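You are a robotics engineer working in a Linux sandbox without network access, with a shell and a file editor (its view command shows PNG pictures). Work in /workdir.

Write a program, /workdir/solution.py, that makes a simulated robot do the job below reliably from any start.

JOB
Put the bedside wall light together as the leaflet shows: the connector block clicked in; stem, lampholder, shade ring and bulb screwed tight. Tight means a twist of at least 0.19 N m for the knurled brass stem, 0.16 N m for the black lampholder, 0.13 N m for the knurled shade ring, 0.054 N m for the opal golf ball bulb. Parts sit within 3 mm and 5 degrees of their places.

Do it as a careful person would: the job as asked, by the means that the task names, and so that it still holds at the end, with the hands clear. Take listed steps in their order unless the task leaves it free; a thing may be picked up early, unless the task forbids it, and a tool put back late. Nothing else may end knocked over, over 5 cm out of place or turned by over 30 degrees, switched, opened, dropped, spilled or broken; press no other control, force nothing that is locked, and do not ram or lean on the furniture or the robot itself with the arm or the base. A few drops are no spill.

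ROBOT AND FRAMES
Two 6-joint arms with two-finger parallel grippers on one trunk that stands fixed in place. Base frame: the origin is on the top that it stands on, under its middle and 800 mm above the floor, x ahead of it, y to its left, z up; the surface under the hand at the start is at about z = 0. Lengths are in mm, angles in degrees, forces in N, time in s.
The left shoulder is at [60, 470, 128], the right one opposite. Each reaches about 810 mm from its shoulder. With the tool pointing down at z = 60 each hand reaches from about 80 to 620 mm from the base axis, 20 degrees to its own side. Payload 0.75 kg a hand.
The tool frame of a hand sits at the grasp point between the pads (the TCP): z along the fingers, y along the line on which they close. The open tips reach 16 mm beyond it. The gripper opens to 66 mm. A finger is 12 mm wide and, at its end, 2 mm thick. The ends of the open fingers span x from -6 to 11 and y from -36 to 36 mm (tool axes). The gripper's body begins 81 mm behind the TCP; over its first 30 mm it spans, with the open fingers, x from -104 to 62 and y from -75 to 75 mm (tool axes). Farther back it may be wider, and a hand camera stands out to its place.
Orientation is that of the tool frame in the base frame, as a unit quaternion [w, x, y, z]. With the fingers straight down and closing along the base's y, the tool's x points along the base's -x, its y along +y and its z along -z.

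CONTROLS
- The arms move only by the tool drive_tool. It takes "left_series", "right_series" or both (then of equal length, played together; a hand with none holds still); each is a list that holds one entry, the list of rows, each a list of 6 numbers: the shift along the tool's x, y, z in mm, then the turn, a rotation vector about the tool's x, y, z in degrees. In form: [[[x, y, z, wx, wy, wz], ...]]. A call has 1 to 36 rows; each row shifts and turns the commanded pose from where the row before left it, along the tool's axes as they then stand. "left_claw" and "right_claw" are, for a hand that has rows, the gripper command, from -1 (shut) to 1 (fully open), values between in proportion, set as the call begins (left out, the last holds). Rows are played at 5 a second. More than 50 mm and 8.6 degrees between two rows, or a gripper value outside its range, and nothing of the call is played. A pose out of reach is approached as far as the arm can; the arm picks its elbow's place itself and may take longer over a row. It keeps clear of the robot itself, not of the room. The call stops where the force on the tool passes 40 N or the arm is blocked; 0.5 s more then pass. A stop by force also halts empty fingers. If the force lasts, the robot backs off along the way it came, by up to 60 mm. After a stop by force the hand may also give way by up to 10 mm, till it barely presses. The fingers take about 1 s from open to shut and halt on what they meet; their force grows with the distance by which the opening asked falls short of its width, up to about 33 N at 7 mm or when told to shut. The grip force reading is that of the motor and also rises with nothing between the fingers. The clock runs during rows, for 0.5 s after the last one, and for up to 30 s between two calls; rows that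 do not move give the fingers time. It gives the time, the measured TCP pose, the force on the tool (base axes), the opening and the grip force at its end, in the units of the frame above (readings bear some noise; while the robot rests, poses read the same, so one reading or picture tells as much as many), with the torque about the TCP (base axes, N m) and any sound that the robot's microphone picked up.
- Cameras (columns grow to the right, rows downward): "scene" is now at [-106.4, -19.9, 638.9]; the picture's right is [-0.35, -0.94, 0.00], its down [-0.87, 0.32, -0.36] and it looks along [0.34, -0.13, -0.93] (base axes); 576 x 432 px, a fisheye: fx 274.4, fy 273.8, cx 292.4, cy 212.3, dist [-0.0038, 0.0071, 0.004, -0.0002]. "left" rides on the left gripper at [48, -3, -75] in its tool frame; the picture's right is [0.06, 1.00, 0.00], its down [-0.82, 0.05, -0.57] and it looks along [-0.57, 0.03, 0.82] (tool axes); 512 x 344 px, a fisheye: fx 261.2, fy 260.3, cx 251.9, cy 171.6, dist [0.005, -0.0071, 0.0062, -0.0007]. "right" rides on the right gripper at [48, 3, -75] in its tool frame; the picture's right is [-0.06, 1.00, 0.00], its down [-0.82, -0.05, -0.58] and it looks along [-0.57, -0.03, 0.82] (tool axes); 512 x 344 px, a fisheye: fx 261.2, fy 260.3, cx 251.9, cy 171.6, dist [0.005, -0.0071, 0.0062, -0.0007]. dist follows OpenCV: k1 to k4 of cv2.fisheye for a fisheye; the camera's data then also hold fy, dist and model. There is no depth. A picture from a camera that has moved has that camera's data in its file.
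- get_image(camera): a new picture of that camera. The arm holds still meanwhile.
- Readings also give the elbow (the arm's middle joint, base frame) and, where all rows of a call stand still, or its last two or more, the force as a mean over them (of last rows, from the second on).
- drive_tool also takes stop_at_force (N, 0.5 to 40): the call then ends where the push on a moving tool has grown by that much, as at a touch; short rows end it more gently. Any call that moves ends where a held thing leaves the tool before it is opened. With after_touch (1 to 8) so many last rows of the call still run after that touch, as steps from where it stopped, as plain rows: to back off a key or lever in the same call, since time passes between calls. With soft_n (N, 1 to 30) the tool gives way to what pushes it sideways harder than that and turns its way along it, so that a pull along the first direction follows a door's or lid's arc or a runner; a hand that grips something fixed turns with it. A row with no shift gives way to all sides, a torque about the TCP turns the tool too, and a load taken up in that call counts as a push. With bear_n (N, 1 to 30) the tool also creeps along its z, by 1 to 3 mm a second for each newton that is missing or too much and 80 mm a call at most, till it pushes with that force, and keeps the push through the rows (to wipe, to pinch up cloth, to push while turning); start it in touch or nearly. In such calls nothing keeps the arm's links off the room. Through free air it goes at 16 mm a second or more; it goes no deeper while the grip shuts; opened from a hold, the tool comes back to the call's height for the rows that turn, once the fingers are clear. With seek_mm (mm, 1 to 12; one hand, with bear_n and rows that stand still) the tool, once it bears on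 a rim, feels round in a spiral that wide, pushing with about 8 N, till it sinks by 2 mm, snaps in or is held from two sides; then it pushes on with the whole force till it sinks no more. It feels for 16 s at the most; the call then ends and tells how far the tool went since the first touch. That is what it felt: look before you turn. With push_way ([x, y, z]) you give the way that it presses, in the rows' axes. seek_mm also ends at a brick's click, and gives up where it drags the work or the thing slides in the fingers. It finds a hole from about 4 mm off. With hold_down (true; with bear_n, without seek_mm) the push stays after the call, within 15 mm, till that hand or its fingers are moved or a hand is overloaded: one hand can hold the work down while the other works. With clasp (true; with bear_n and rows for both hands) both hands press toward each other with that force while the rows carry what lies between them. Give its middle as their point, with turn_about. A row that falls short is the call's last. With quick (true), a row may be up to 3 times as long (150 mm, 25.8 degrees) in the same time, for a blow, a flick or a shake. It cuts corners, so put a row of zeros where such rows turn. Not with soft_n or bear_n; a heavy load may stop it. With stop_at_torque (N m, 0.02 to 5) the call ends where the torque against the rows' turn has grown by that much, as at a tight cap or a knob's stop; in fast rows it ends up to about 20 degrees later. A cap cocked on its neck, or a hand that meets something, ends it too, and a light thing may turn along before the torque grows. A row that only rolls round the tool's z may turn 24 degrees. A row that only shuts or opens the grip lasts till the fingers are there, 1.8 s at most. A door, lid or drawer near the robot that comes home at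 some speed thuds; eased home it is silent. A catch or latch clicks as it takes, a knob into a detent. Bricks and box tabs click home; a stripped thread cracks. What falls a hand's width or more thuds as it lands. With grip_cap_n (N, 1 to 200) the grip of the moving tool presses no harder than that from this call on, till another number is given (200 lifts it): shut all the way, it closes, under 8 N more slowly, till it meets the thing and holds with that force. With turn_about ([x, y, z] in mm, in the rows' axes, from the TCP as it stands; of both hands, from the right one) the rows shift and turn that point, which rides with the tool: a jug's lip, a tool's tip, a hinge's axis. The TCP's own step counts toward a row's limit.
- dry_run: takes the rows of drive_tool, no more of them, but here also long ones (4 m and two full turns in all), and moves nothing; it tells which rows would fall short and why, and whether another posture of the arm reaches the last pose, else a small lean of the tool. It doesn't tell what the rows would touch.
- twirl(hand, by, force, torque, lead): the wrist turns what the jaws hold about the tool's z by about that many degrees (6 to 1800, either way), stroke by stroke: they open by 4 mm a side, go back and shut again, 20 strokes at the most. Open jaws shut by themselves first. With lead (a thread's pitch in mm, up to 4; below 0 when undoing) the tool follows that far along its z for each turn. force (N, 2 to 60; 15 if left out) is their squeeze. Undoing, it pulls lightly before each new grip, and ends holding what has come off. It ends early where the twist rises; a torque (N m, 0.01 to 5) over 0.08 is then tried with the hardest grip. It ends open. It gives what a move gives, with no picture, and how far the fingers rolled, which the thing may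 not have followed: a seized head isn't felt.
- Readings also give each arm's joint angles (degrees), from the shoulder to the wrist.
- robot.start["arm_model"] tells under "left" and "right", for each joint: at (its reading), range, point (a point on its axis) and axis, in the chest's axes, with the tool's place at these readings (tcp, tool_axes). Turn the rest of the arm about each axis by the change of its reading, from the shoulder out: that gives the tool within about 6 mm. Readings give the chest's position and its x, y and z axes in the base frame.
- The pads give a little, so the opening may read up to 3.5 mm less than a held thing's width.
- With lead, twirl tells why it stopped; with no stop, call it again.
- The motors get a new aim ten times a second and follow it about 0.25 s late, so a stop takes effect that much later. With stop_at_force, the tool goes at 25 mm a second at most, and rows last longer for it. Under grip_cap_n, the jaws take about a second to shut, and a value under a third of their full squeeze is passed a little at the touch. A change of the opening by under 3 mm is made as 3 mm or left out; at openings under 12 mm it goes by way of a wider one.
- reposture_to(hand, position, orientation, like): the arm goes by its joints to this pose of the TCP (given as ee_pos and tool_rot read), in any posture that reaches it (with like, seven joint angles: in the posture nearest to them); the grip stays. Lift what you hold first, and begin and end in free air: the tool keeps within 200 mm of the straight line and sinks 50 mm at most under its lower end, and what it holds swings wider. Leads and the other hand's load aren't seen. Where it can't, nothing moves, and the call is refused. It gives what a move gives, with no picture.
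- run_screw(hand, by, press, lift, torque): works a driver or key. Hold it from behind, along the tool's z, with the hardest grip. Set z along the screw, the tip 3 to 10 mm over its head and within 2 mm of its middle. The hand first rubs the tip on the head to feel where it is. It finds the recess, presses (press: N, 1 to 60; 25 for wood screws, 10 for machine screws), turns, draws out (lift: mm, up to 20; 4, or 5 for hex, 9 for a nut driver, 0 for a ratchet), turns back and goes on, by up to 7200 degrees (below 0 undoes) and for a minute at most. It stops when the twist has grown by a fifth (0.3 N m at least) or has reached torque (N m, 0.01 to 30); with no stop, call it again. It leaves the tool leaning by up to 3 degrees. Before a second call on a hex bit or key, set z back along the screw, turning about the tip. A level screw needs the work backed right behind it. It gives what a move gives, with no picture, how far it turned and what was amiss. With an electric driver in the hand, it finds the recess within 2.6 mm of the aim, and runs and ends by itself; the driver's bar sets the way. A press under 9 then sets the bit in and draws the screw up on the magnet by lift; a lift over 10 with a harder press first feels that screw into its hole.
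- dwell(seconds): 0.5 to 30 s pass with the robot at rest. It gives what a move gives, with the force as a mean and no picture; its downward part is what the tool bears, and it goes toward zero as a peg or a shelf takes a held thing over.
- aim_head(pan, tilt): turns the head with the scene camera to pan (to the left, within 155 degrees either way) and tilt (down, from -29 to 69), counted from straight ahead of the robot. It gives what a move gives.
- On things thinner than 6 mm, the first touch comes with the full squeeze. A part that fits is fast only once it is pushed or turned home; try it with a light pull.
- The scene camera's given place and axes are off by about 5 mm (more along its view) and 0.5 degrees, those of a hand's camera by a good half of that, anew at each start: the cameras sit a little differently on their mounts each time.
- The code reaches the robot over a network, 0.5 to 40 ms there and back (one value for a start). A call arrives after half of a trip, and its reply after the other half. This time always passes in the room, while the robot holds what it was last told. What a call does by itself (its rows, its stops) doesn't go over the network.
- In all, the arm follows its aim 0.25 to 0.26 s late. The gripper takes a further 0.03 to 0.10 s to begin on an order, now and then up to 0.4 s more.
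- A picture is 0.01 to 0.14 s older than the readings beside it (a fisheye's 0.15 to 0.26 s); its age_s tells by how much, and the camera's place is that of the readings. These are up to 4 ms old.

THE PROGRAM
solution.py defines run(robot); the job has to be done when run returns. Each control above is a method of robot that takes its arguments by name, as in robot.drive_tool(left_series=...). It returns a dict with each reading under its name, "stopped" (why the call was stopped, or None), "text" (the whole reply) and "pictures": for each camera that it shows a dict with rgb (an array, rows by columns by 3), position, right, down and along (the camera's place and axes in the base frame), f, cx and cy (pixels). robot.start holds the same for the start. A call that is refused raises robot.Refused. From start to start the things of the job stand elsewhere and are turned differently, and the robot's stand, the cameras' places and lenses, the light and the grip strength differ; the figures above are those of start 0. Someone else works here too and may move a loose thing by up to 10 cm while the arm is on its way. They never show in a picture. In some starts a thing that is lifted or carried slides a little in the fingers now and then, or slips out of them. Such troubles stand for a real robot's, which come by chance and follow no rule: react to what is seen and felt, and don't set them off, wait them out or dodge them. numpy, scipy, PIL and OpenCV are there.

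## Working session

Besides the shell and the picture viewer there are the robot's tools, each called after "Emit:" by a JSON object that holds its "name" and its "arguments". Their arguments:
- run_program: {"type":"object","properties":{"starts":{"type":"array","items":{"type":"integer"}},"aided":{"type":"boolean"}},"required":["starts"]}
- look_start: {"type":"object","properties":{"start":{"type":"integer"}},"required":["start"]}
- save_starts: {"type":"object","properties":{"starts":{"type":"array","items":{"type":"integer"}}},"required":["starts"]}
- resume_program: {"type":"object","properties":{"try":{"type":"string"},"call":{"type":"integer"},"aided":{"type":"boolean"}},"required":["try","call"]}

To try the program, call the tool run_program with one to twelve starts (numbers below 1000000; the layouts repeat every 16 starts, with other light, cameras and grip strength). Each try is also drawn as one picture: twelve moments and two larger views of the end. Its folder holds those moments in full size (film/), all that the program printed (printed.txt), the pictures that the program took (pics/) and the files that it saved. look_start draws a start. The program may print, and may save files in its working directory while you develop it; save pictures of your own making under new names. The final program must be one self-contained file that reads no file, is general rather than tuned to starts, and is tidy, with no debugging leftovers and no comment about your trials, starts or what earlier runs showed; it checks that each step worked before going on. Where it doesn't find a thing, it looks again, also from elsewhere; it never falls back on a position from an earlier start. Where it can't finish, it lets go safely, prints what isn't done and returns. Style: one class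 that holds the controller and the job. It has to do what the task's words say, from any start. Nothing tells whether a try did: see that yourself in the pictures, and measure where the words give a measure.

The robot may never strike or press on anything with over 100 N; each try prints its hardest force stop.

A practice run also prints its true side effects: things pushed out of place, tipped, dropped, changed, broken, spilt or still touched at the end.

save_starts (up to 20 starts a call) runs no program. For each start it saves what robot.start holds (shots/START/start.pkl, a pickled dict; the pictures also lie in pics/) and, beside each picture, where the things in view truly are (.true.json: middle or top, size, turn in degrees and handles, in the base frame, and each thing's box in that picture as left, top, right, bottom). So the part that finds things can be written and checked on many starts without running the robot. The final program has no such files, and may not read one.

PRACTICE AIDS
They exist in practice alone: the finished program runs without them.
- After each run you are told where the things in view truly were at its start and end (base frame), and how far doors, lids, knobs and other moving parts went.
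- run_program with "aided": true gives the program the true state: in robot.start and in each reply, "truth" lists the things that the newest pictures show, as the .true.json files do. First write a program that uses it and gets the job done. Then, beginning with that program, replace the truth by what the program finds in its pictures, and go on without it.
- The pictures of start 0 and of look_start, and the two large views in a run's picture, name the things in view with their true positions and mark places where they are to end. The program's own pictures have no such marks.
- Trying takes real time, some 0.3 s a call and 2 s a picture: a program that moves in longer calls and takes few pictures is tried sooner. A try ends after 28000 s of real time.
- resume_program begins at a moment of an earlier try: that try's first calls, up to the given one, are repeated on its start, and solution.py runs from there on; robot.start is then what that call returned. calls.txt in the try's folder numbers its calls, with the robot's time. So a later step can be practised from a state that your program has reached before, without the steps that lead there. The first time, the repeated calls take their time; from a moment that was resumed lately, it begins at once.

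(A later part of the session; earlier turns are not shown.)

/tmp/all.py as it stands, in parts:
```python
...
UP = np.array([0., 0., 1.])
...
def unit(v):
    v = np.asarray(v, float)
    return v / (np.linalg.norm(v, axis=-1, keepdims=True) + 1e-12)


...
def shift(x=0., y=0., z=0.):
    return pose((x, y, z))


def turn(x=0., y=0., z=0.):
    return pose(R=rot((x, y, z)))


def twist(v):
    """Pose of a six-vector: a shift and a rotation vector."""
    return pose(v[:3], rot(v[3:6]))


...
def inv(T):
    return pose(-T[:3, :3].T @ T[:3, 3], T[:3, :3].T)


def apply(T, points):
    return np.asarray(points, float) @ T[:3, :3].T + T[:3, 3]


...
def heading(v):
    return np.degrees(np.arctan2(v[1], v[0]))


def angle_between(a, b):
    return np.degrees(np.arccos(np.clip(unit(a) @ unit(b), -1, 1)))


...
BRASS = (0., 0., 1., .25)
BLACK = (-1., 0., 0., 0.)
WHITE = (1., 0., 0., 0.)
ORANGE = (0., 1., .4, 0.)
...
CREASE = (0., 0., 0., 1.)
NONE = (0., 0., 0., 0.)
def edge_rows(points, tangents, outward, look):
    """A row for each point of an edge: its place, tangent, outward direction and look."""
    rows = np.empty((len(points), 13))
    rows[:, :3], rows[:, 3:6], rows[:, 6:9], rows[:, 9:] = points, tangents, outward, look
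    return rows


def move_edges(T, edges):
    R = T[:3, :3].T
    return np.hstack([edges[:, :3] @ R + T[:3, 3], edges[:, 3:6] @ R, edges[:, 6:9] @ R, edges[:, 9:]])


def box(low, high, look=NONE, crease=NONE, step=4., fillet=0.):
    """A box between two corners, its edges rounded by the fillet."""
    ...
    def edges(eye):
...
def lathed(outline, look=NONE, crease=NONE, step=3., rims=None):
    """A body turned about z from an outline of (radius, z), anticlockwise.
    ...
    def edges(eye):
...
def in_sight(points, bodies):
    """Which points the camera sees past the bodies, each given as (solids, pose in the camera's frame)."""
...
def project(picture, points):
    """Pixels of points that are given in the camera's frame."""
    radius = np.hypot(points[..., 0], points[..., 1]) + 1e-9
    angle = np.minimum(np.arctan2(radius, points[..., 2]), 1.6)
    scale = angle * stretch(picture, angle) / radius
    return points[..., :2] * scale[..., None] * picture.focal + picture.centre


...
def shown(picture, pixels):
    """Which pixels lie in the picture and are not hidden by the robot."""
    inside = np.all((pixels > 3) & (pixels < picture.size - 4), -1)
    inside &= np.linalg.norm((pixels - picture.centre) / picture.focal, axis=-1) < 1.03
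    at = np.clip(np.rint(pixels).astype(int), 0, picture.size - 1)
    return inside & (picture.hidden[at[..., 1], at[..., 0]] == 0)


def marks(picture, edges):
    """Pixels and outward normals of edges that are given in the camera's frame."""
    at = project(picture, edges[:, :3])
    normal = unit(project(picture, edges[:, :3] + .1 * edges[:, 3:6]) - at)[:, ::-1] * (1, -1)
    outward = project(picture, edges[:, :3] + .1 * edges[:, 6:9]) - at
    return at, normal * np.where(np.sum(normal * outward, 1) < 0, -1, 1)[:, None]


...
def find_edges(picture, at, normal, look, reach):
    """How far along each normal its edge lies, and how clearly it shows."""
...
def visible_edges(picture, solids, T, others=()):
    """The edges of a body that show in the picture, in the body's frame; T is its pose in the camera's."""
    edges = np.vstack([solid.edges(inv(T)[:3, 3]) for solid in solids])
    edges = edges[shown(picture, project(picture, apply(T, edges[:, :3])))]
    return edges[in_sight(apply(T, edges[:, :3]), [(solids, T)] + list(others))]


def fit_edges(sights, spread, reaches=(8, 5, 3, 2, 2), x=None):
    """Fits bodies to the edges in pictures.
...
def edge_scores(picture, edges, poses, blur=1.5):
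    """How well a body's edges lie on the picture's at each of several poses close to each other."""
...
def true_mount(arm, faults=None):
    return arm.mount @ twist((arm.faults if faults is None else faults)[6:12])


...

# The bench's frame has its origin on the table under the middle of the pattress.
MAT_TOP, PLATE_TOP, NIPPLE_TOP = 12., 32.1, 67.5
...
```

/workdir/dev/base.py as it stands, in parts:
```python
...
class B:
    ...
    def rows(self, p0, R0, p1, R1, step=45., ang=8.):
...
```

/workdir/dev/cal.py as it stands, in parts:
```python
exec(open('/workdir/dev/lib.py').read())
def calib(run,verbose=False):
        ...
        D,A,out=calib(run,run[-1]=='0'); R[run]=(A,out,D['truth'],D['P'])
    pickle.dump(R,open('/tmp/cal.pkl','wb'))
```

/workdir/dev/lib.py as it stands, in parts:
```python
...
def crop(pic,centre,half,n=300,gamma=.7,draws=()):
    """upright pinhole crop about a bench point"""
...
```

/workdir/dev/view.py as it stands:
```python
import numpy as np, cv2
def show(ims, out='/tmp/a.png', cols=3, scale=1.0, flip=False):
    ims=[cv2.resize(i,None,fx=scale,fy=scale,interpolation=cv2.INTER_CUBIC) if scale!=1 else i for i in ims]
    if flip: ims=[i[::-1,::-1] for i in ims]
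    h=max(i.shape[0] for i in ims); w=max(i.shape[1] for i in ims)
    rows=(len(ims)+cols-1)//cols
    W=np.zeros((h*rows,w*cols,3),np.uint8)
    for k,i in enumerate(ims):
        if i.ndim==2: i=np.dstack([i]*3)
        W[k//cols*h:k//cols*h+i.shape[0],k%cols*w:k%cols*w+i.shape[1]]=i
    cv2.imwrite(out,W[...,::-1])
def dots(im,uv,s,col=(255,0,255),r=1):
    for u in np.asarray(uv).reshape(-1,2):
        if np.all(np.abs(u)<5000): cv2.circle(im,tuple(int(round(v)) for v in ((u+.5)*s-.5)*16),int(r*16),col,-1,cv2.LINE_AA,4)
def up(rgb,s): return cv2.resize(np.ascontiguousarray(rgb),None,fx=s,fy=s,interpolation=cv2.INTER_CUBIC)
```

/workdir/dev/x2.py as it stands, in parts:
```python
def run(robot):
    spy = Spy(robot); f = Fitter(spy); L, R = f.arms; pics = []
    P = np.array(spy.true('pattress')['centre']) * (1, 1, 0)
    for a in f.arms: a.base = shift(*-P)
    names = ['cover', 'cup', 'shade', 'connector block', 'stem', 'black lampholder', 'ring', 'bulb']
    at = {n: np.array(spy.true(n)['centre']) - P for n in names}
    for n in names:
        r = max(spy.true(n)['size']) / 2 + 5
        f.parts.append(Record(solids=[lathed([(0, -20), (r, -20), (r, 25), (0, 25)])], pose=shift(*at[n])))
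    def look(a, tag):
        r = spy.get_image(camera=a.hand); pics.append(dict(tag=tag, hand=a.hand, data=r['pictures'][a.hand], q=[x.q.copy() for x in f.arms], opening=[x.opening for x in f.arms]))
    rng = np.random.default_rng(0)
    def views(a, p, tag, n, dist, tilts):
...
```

View /tmp/a.png

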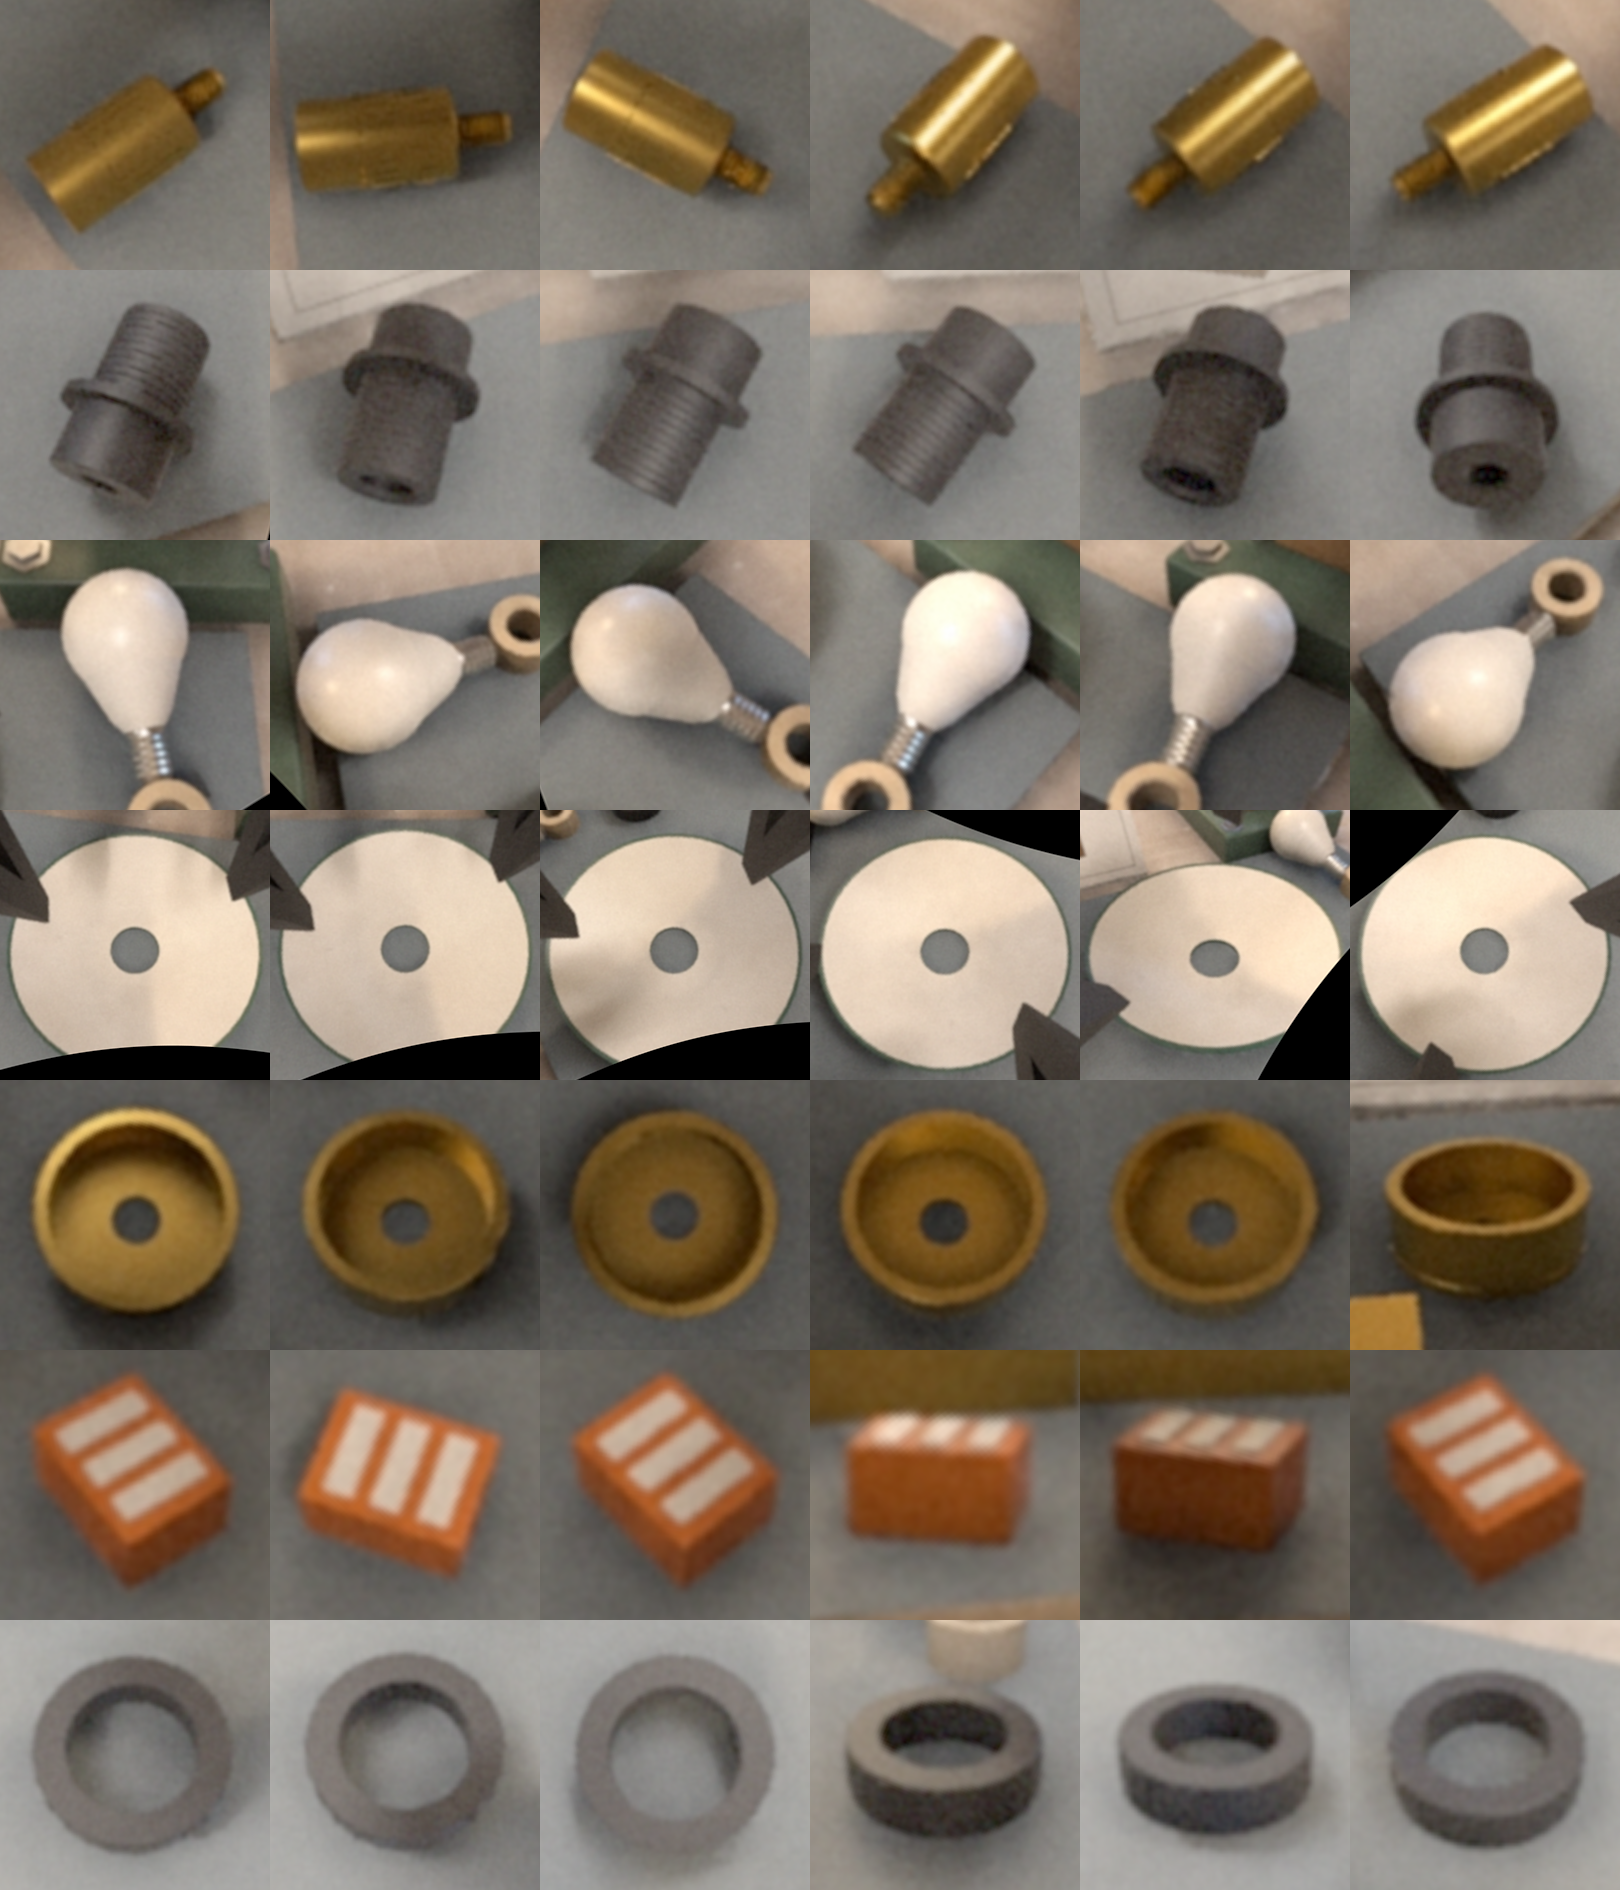

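```bash
cd /workdir && cat >> dev/lib.py <<'E'
def fit_shape(make,d,groups,iters=8,reach=3,prior=2.,spread=(5,5,5,4,4,4)):
    """groups: [T_bench, pictures]; shared dims d"""
    d=np.array(d,float)+.013; d0=d.copy(); n=len(d); spread=np.array(spread,float)
    for it in range(iters):
        S=make(d); H=np.eye(n)/prior**2; g=(d0-d)/prior**2; sh=[]; Sd=[make(d+1e-3*k) for k in np.eye(n)]
        for item in groups:
            T0=item[0]
            f=fit_edges([(p,S,lambda x,p=p:inv(p.pose)@T0@twist(x),()) for p in item[1]],spread,reaches=(reach,2) if it else (8,6,4,3)); item[0]=T0@twist(f.x); sh.append(f.share)
            M=np.zeros((n+6,n+6)); v=np.zeros(n+6)
            for pic in item[1]:
                T=inv(pic.pose)@item[0]; eye=inv(T)[:3,3]; e=np.vstack([s.edges(eye) for s in S]); P=apply(T,e[:,:3])
                ok=shown(pic,project(pic,P))&in_sight(P,[(S,T)]); E=[np.vstack([s.edges(eye) for s in SS]) for SS in Sd]
                if any(len(x)!=len(e) for x in E) or ok.sum()<8: continue
                e=e[ok]; at,nn=marks(pic,move_edges(T,e)); o,c=find_edges(pic,at,nn,e[:,9:],reach)
                A=np.array([np.sum((project(pic,apply(T,x[ok,:3]))-at)*nn,1)*1e3 for x in E]+[np.sum((project(pic,apply(T@twist(x),e[:,:3]))-at)*nn,1)*100 for x in .01*np.eye(6)]).T
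                w=c/(1+(o/(reach/2))**2)**2*(np.abs(A).max(1)<30); M+=A.T@(A*w[:,None]); v+=A.T@(w*o)
            K=M[:n,n:]@np.linalg.inv(M[n:,n:]+np.diag(spread**-2)); H+=M[:n,:n]-K@M[n:,:n]; g+=v[:n]-K@v[n:]
        d=d+np.linalg.solve(H,g)
    print(d,'sd',np.sqrt(np.diag(np.linalg.inv(H))),'share',np.round(sh,2))
    for T,_ in groups: print('   at',T[:3,3],'tilt %.1f'%angle_between(T[:3,2],UP),'head %.0f'%heading(T[:3,2]))
    return d
E
cat > dev/dims.py <<'E'
exec(open('/workdir/dev/lib.py').read())
R=pickle.load(open('/tmp/cal.pkl','rb')); ims=[]
DARK=(-1.,2.,0,0); METAL=(0,.5,0,.6)
def stem(d): r,h,s=d; return [lathed([(0,0),(r,0),(r,h),(s,h),(s,55),(0,55)],BRASS,step=2)]
def cup(d): r,i,h,k,fl=d; return [lathed([(k,0),(r,0),(r,h),(i,h),(i,fl),(k,fl)],BRASS,step=2,rims={3:(CREASE,CREASE)})]
def holder(d): a,z0,z1,r,b,h=d; return [lathed([(0,0),(a,0),(a,z0),(r,z0),(r,z1),(b,z1),(b,h),(0,h)],DARK,step=2)]
def ring(d): r,i,h=d; return [lathed([(i,0),(r,0),(r,h),(i,h)],DARK,step=2,rims={3:(DARK,CREASE)})]
def shade(d): k,r,h=d; return [lathed([(k,0),(20,0),(r+1,h-1.5),(r,h),(20,1.5),(k,1.5)],NONE,step=3,rims={3:(WHITE,WHITE),5:(WHITE,WHITE)})]
def block(d): a,b,h=d; return [box((-a,-b,0),(a,b,h),ORANGE,step=2)]
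def cover(d): a,b,h,k=d; return [box((-a,-b,0),(a,b,h),BRASS,step=4),lathed([(0,h-1),(k,h-1),(k,h+.01),(0,h+.01)],NONE,step=2,rims={2:((0,0,-1,.25),(0,0,-1,.25))})]
Z=[19,24,30,36,42]
def bulb(d):
    c,r,zc=d[:3]; a=np.radians(np.arange(-15,90,15))
    return [lathed([(0,19)]+list(zip(d[3:],Z))+list(zip(r*np.cos(a),zc+r*np.sin(a)))+[(0,zc+r)],WHITE,step=2),lathed([(0,0),(c-3,0),(c,3),(c,19),(0,19)],METAL,step=2)]
for n,make,d,mid,half in (('stem',stem,[12.3,42,4.6],27.5,36),('cup',cup,[22,19,16,5.2,2],8,30),('black lampholder',holder,[15,17,21,20,13.5,50],25,38),('ring',ring,[21.3,14,13],6.5,30),('shade',shade,[14.5,69,25],12.5,80),('connector block',block,[12,9,14],7,20),('cover',cover,[60,28,26,5.2],13,75),('bulb',bulb,[6.5,22.5,53.5,7,11.5,15,17,19.5],38,48)):
    groups=[]
    for run,(A,out,truth,P) in R.items():
        t=[v for k,v in truth.items() if k.endswith(n)][0]; pics=[p for p in out if p.tag==n]; S=make(np.array(d,float))
        if n=='cover' and run[-1]=='4': continue
        c=[shift(*(np.array(t['centre'])-P))@turn(z=h)@turn(y=t['tilt'])@shift(z=-mid) for h in (np.arange(0,360,5) if t['tilt'] else [t['yaw']])]
        sc=[sum(edge_scores(p,visible_edges(p,S,inv(p.pose)@T),(inv(p.pose)@T)[None])[0] for p in pics[:3]) for T in c]
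        groups.append([c[int(np.argmax(sc))],pics])
    print(n); d=fit_shape(make,d,groups)
    T,pics=groups[-1]; ims+=[crop(p,apply(T,(0,0,mid)),half,250,.6,[(make(d),T)]) for p in pics[2:5]]
show(ims,cols=6)
E
python3 dev/dims.py
```

```text
stem
[12.12 39.42  4.14] sd [0.03 0.11 0.06] share [0.77 0.67]
   at [-133.09   11.01   24.72] tilt 89.6 head -3
   at [-85.06 235.2   12.13] tilt 0.1 head -66
cup
[21.72 18.9  15.2   5.83  3.02] sd [0.03 0.03 0.18 0.06 0.4 ] share [0.74 0.76]
   at [ 64.76 133.38  12.85] tilt 1.6 head -38
   at [104.41 -36.95  12.58] tilt 0.2 head -131
black lampholder
[14.45 17.76 21.13 19.44 13.32 49.86] sd [0.05 0.11 0.11 0.07 0.05 0.09] share [0.69 0.53]
   at [119.06 199.26  36.3 ] tilt 102.0 head 140
   at [ 11.33 131.58  36.45] tilt 102.7 head -103
ring
[21.57 14.42 11.7 ] sd [0.03 0.03 0.11] share [0.72 0.79]
   at [   0.86 -312.72   13.25] tilt 0.3 head -131
   at [-117.   -152.08   13.22] tilt 0.5 head -78
shade
[15.4  68.11 23.82] sd [0.04 0.04 0.15] share [0.89 0.85]
   at [  45.21 -195.1    12.69] tilt 0.3 head -65
   at [  45.21 -195.36   12.68] tilt 0.1 head -22
connector block
[11.94  8.95 13.45] sd [0.05 0.06 0.2 ] share [0.8  0.89]
   at [-108.84  197.57   13.29] tilt 0.5 head -106
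   at [-84.02  25.33  13.47] tilt 1.7 head -111
cover
[59.81 28.1  25.71  5.14] sd [0.07 0.05 0.24 0.07] share [0.83]
   at [-15.13 210.23  12.19] tilt 0.2 head 7
bulb
[ 6.24 22.65 53.99  7.19 11.   13.62 15.88 19.16] sd [0.06 0.05 0.11 0.16 0.12 0.13 0.14 0.13] share [0.75 0.82]
   at [  73.77 -320.86   21.2 ] tilt 75.4 head 13
   at [ 166.23 -339.79   39.8 ] tilt 95.2 head 150
```

View /tmp/a.png

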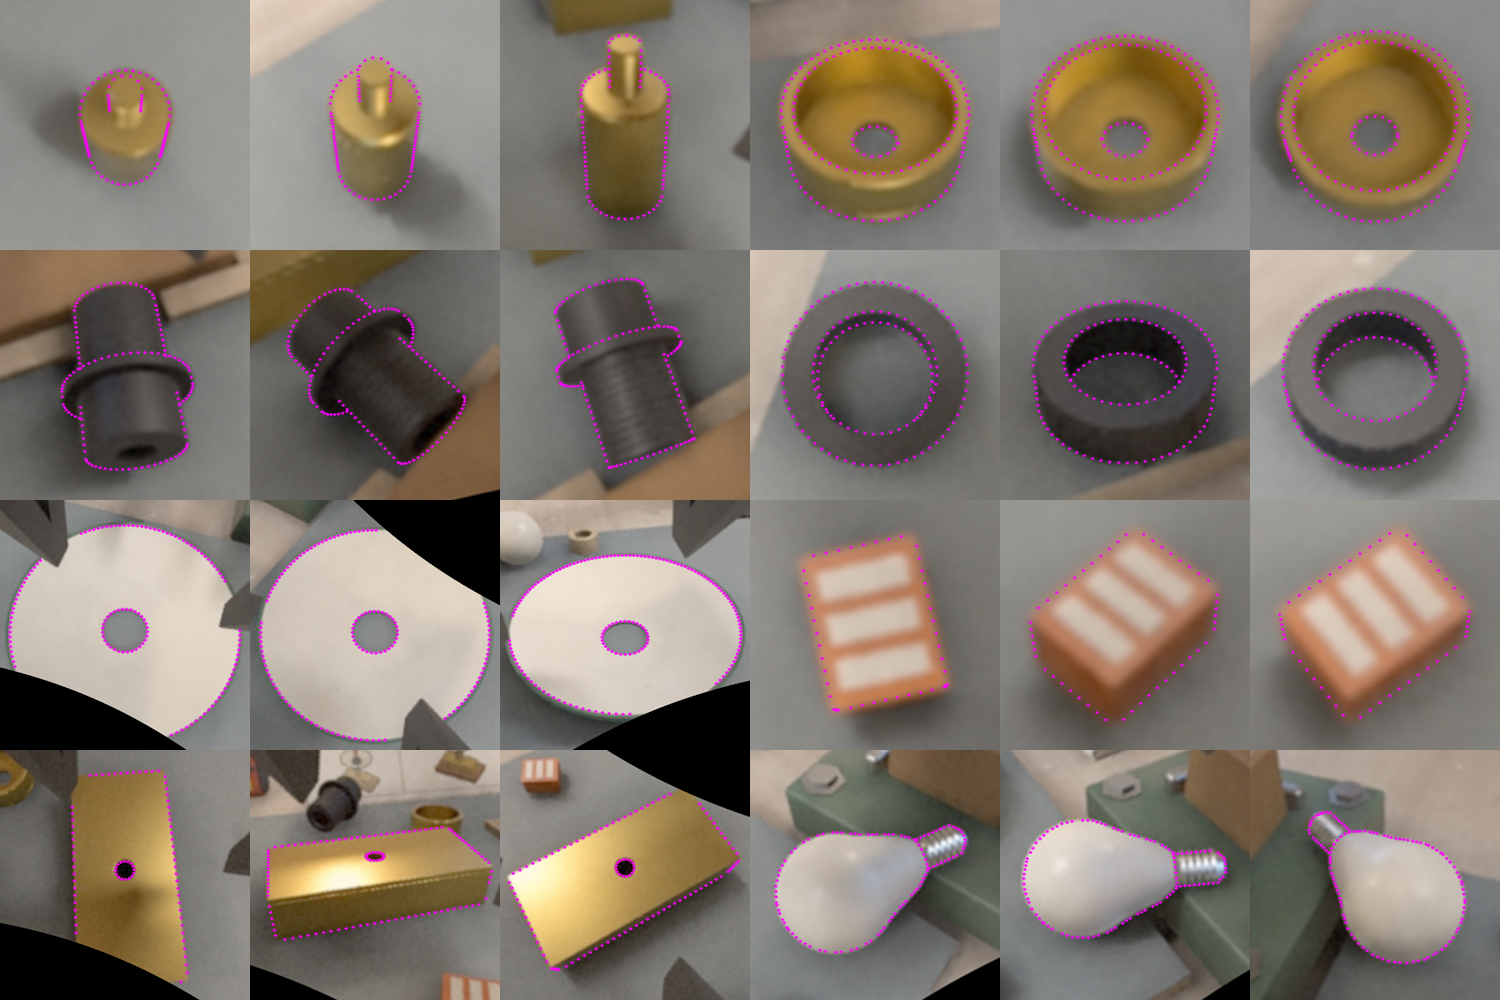

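```bash
cd /workdir && cat > /tmp/l.py <<'E'
exec(open('/workdir/dev/lib.py').read())
from scipy.optimize import least_squares
R=pickle.load(open('/tmp/cal.pkl','rb'))
def fedges(d,o):
    xa,xb,yb,xc,yc,xd,yd,zt,y0=d; rows=[]
    for s in(-1,1):
        for a,b,out,n in (((xa,y0,zt),(xb,yb,-50),(-1,-1,0),24),((xa,y0,zt),(xc,y0,zt),(0,-1,0),5),((xc,yc,zt),(xd,yd,-20),(1,1,0),14)):
            a,b=np.array(a)+(0,o/2,0),np.array(b)+(0,o/2,0); m=np.array([1,s,1])
            rows.append(edge_rows(np.linspace(a,b,n+2)[1:-1]*m,unit(b-a)*m,np.array(out)*m,BLACK))
    return np.vstack(rows)
d=np.array([-5,-25,4,6,2,16,13,16,0.]); d0=d.copy()
items=[(true_mount(A[p.hand]),p,k+p.hand) for k,(A,out,_,_) in R.items() for p in out if p.tag=='pattress']
for reach in (8,5,3,2):
    obs=[]
    for M,p,k in items:
        e=move_edges(inv(M),fedges(d,p.opening)); at,n=marks(p,e); o,c=find_edges(p,at,n,e[:,9:],reach); obs.append((at+o[:,None]*n,n,c*np.all((at>4)&(at<p.size-5),1)))
    def res(d): return np.concatenate([np.sum((project(p,apply(inv(M),fedges(d,p.opening)[:,:3]))-t)*n,1)*c for (M,p,k),(t,n,c) in zip(items,obs)]+[(d-d0)*.3])
    r=least_squares(res,d,loss='cauchy',f_scale=1); d=r.x; print(d,np.median(np.abs(r.fun)),np.sqrt(np.diag(np.linalg.inv(r.jac.T@r.jac))))
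for key in sorted(set(k for _,_,k in items)):
    f=fit_edges([(Record(**{**vars(p),'hidden':0*p.hidden}),[Record(edges=lambda eye,p=p:fedges(d,p.opening),middle=np.zeros(3),radius=0)],lambda x,M=M:inv(M@twist(x)),()) for M,p,k in items if k==key],[3,3,3,.3,.3,.3],(4,2,2))
    print(key,f.x,f.share)
ims=[]
for M,p,k in items[::7]:
    im=up((255*(p.rgb/255)**.6).astype(np.uint8),2); dots(im,project(p,apply(inv(M),fedges(d,p.opening)[:,:3])),2); ims.append(im[250:,200:800])
show(ims[:6],flip=True)
E
python3 /tmp/l.py
```

```text
[ -1.21 -26.52   6.66   8.48   1.57  16.64  16.36  17.41   0.27] 0.6945755539817887 [0.15 0.25 0.09 0.17 0.44 0.13 0.35 0.23 0.05]
[ -1.4  -26.83   7.23   8.85   0.81  16.33  17.18  17.2    0.08] 0.6871538513347077 [0.14 0.28 0.1  0.19 0.51 0.16 0.43 0.2  0.05]
[ -1.4  -26.89   7.26   8.86   0.82  16.33  17.19  17.15   0.07] 0.6603281227908396 [0.14 0.28 0.1  0.2  0.54 0.16 0.45 0.2  0.05]
[ -1.31 -27.42   7.39   9.07   0.35  16.5   16.86  17.1    0.06] 0.48641158881684765 [0.14 0.27 0.1  0.19 0.52 0.16 0.43 0.2  0.05]
007_start0left [-0.5  -0.02  0.11  0.05  0.32  0.1 ] 0.8732091593602466
007_start0right [ 0.47 -0.04  0.5   0.3  -0.46  0.47] 0.8338515906379151
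007_start4left [-0.26 -0.43  0.28  0.06  0.48 -0.31] 0.8691624433558249
007_start4right [ 0.41 -0.09  0.65 -0.01 -0.12 -0.04] 0.8431197376123923
```

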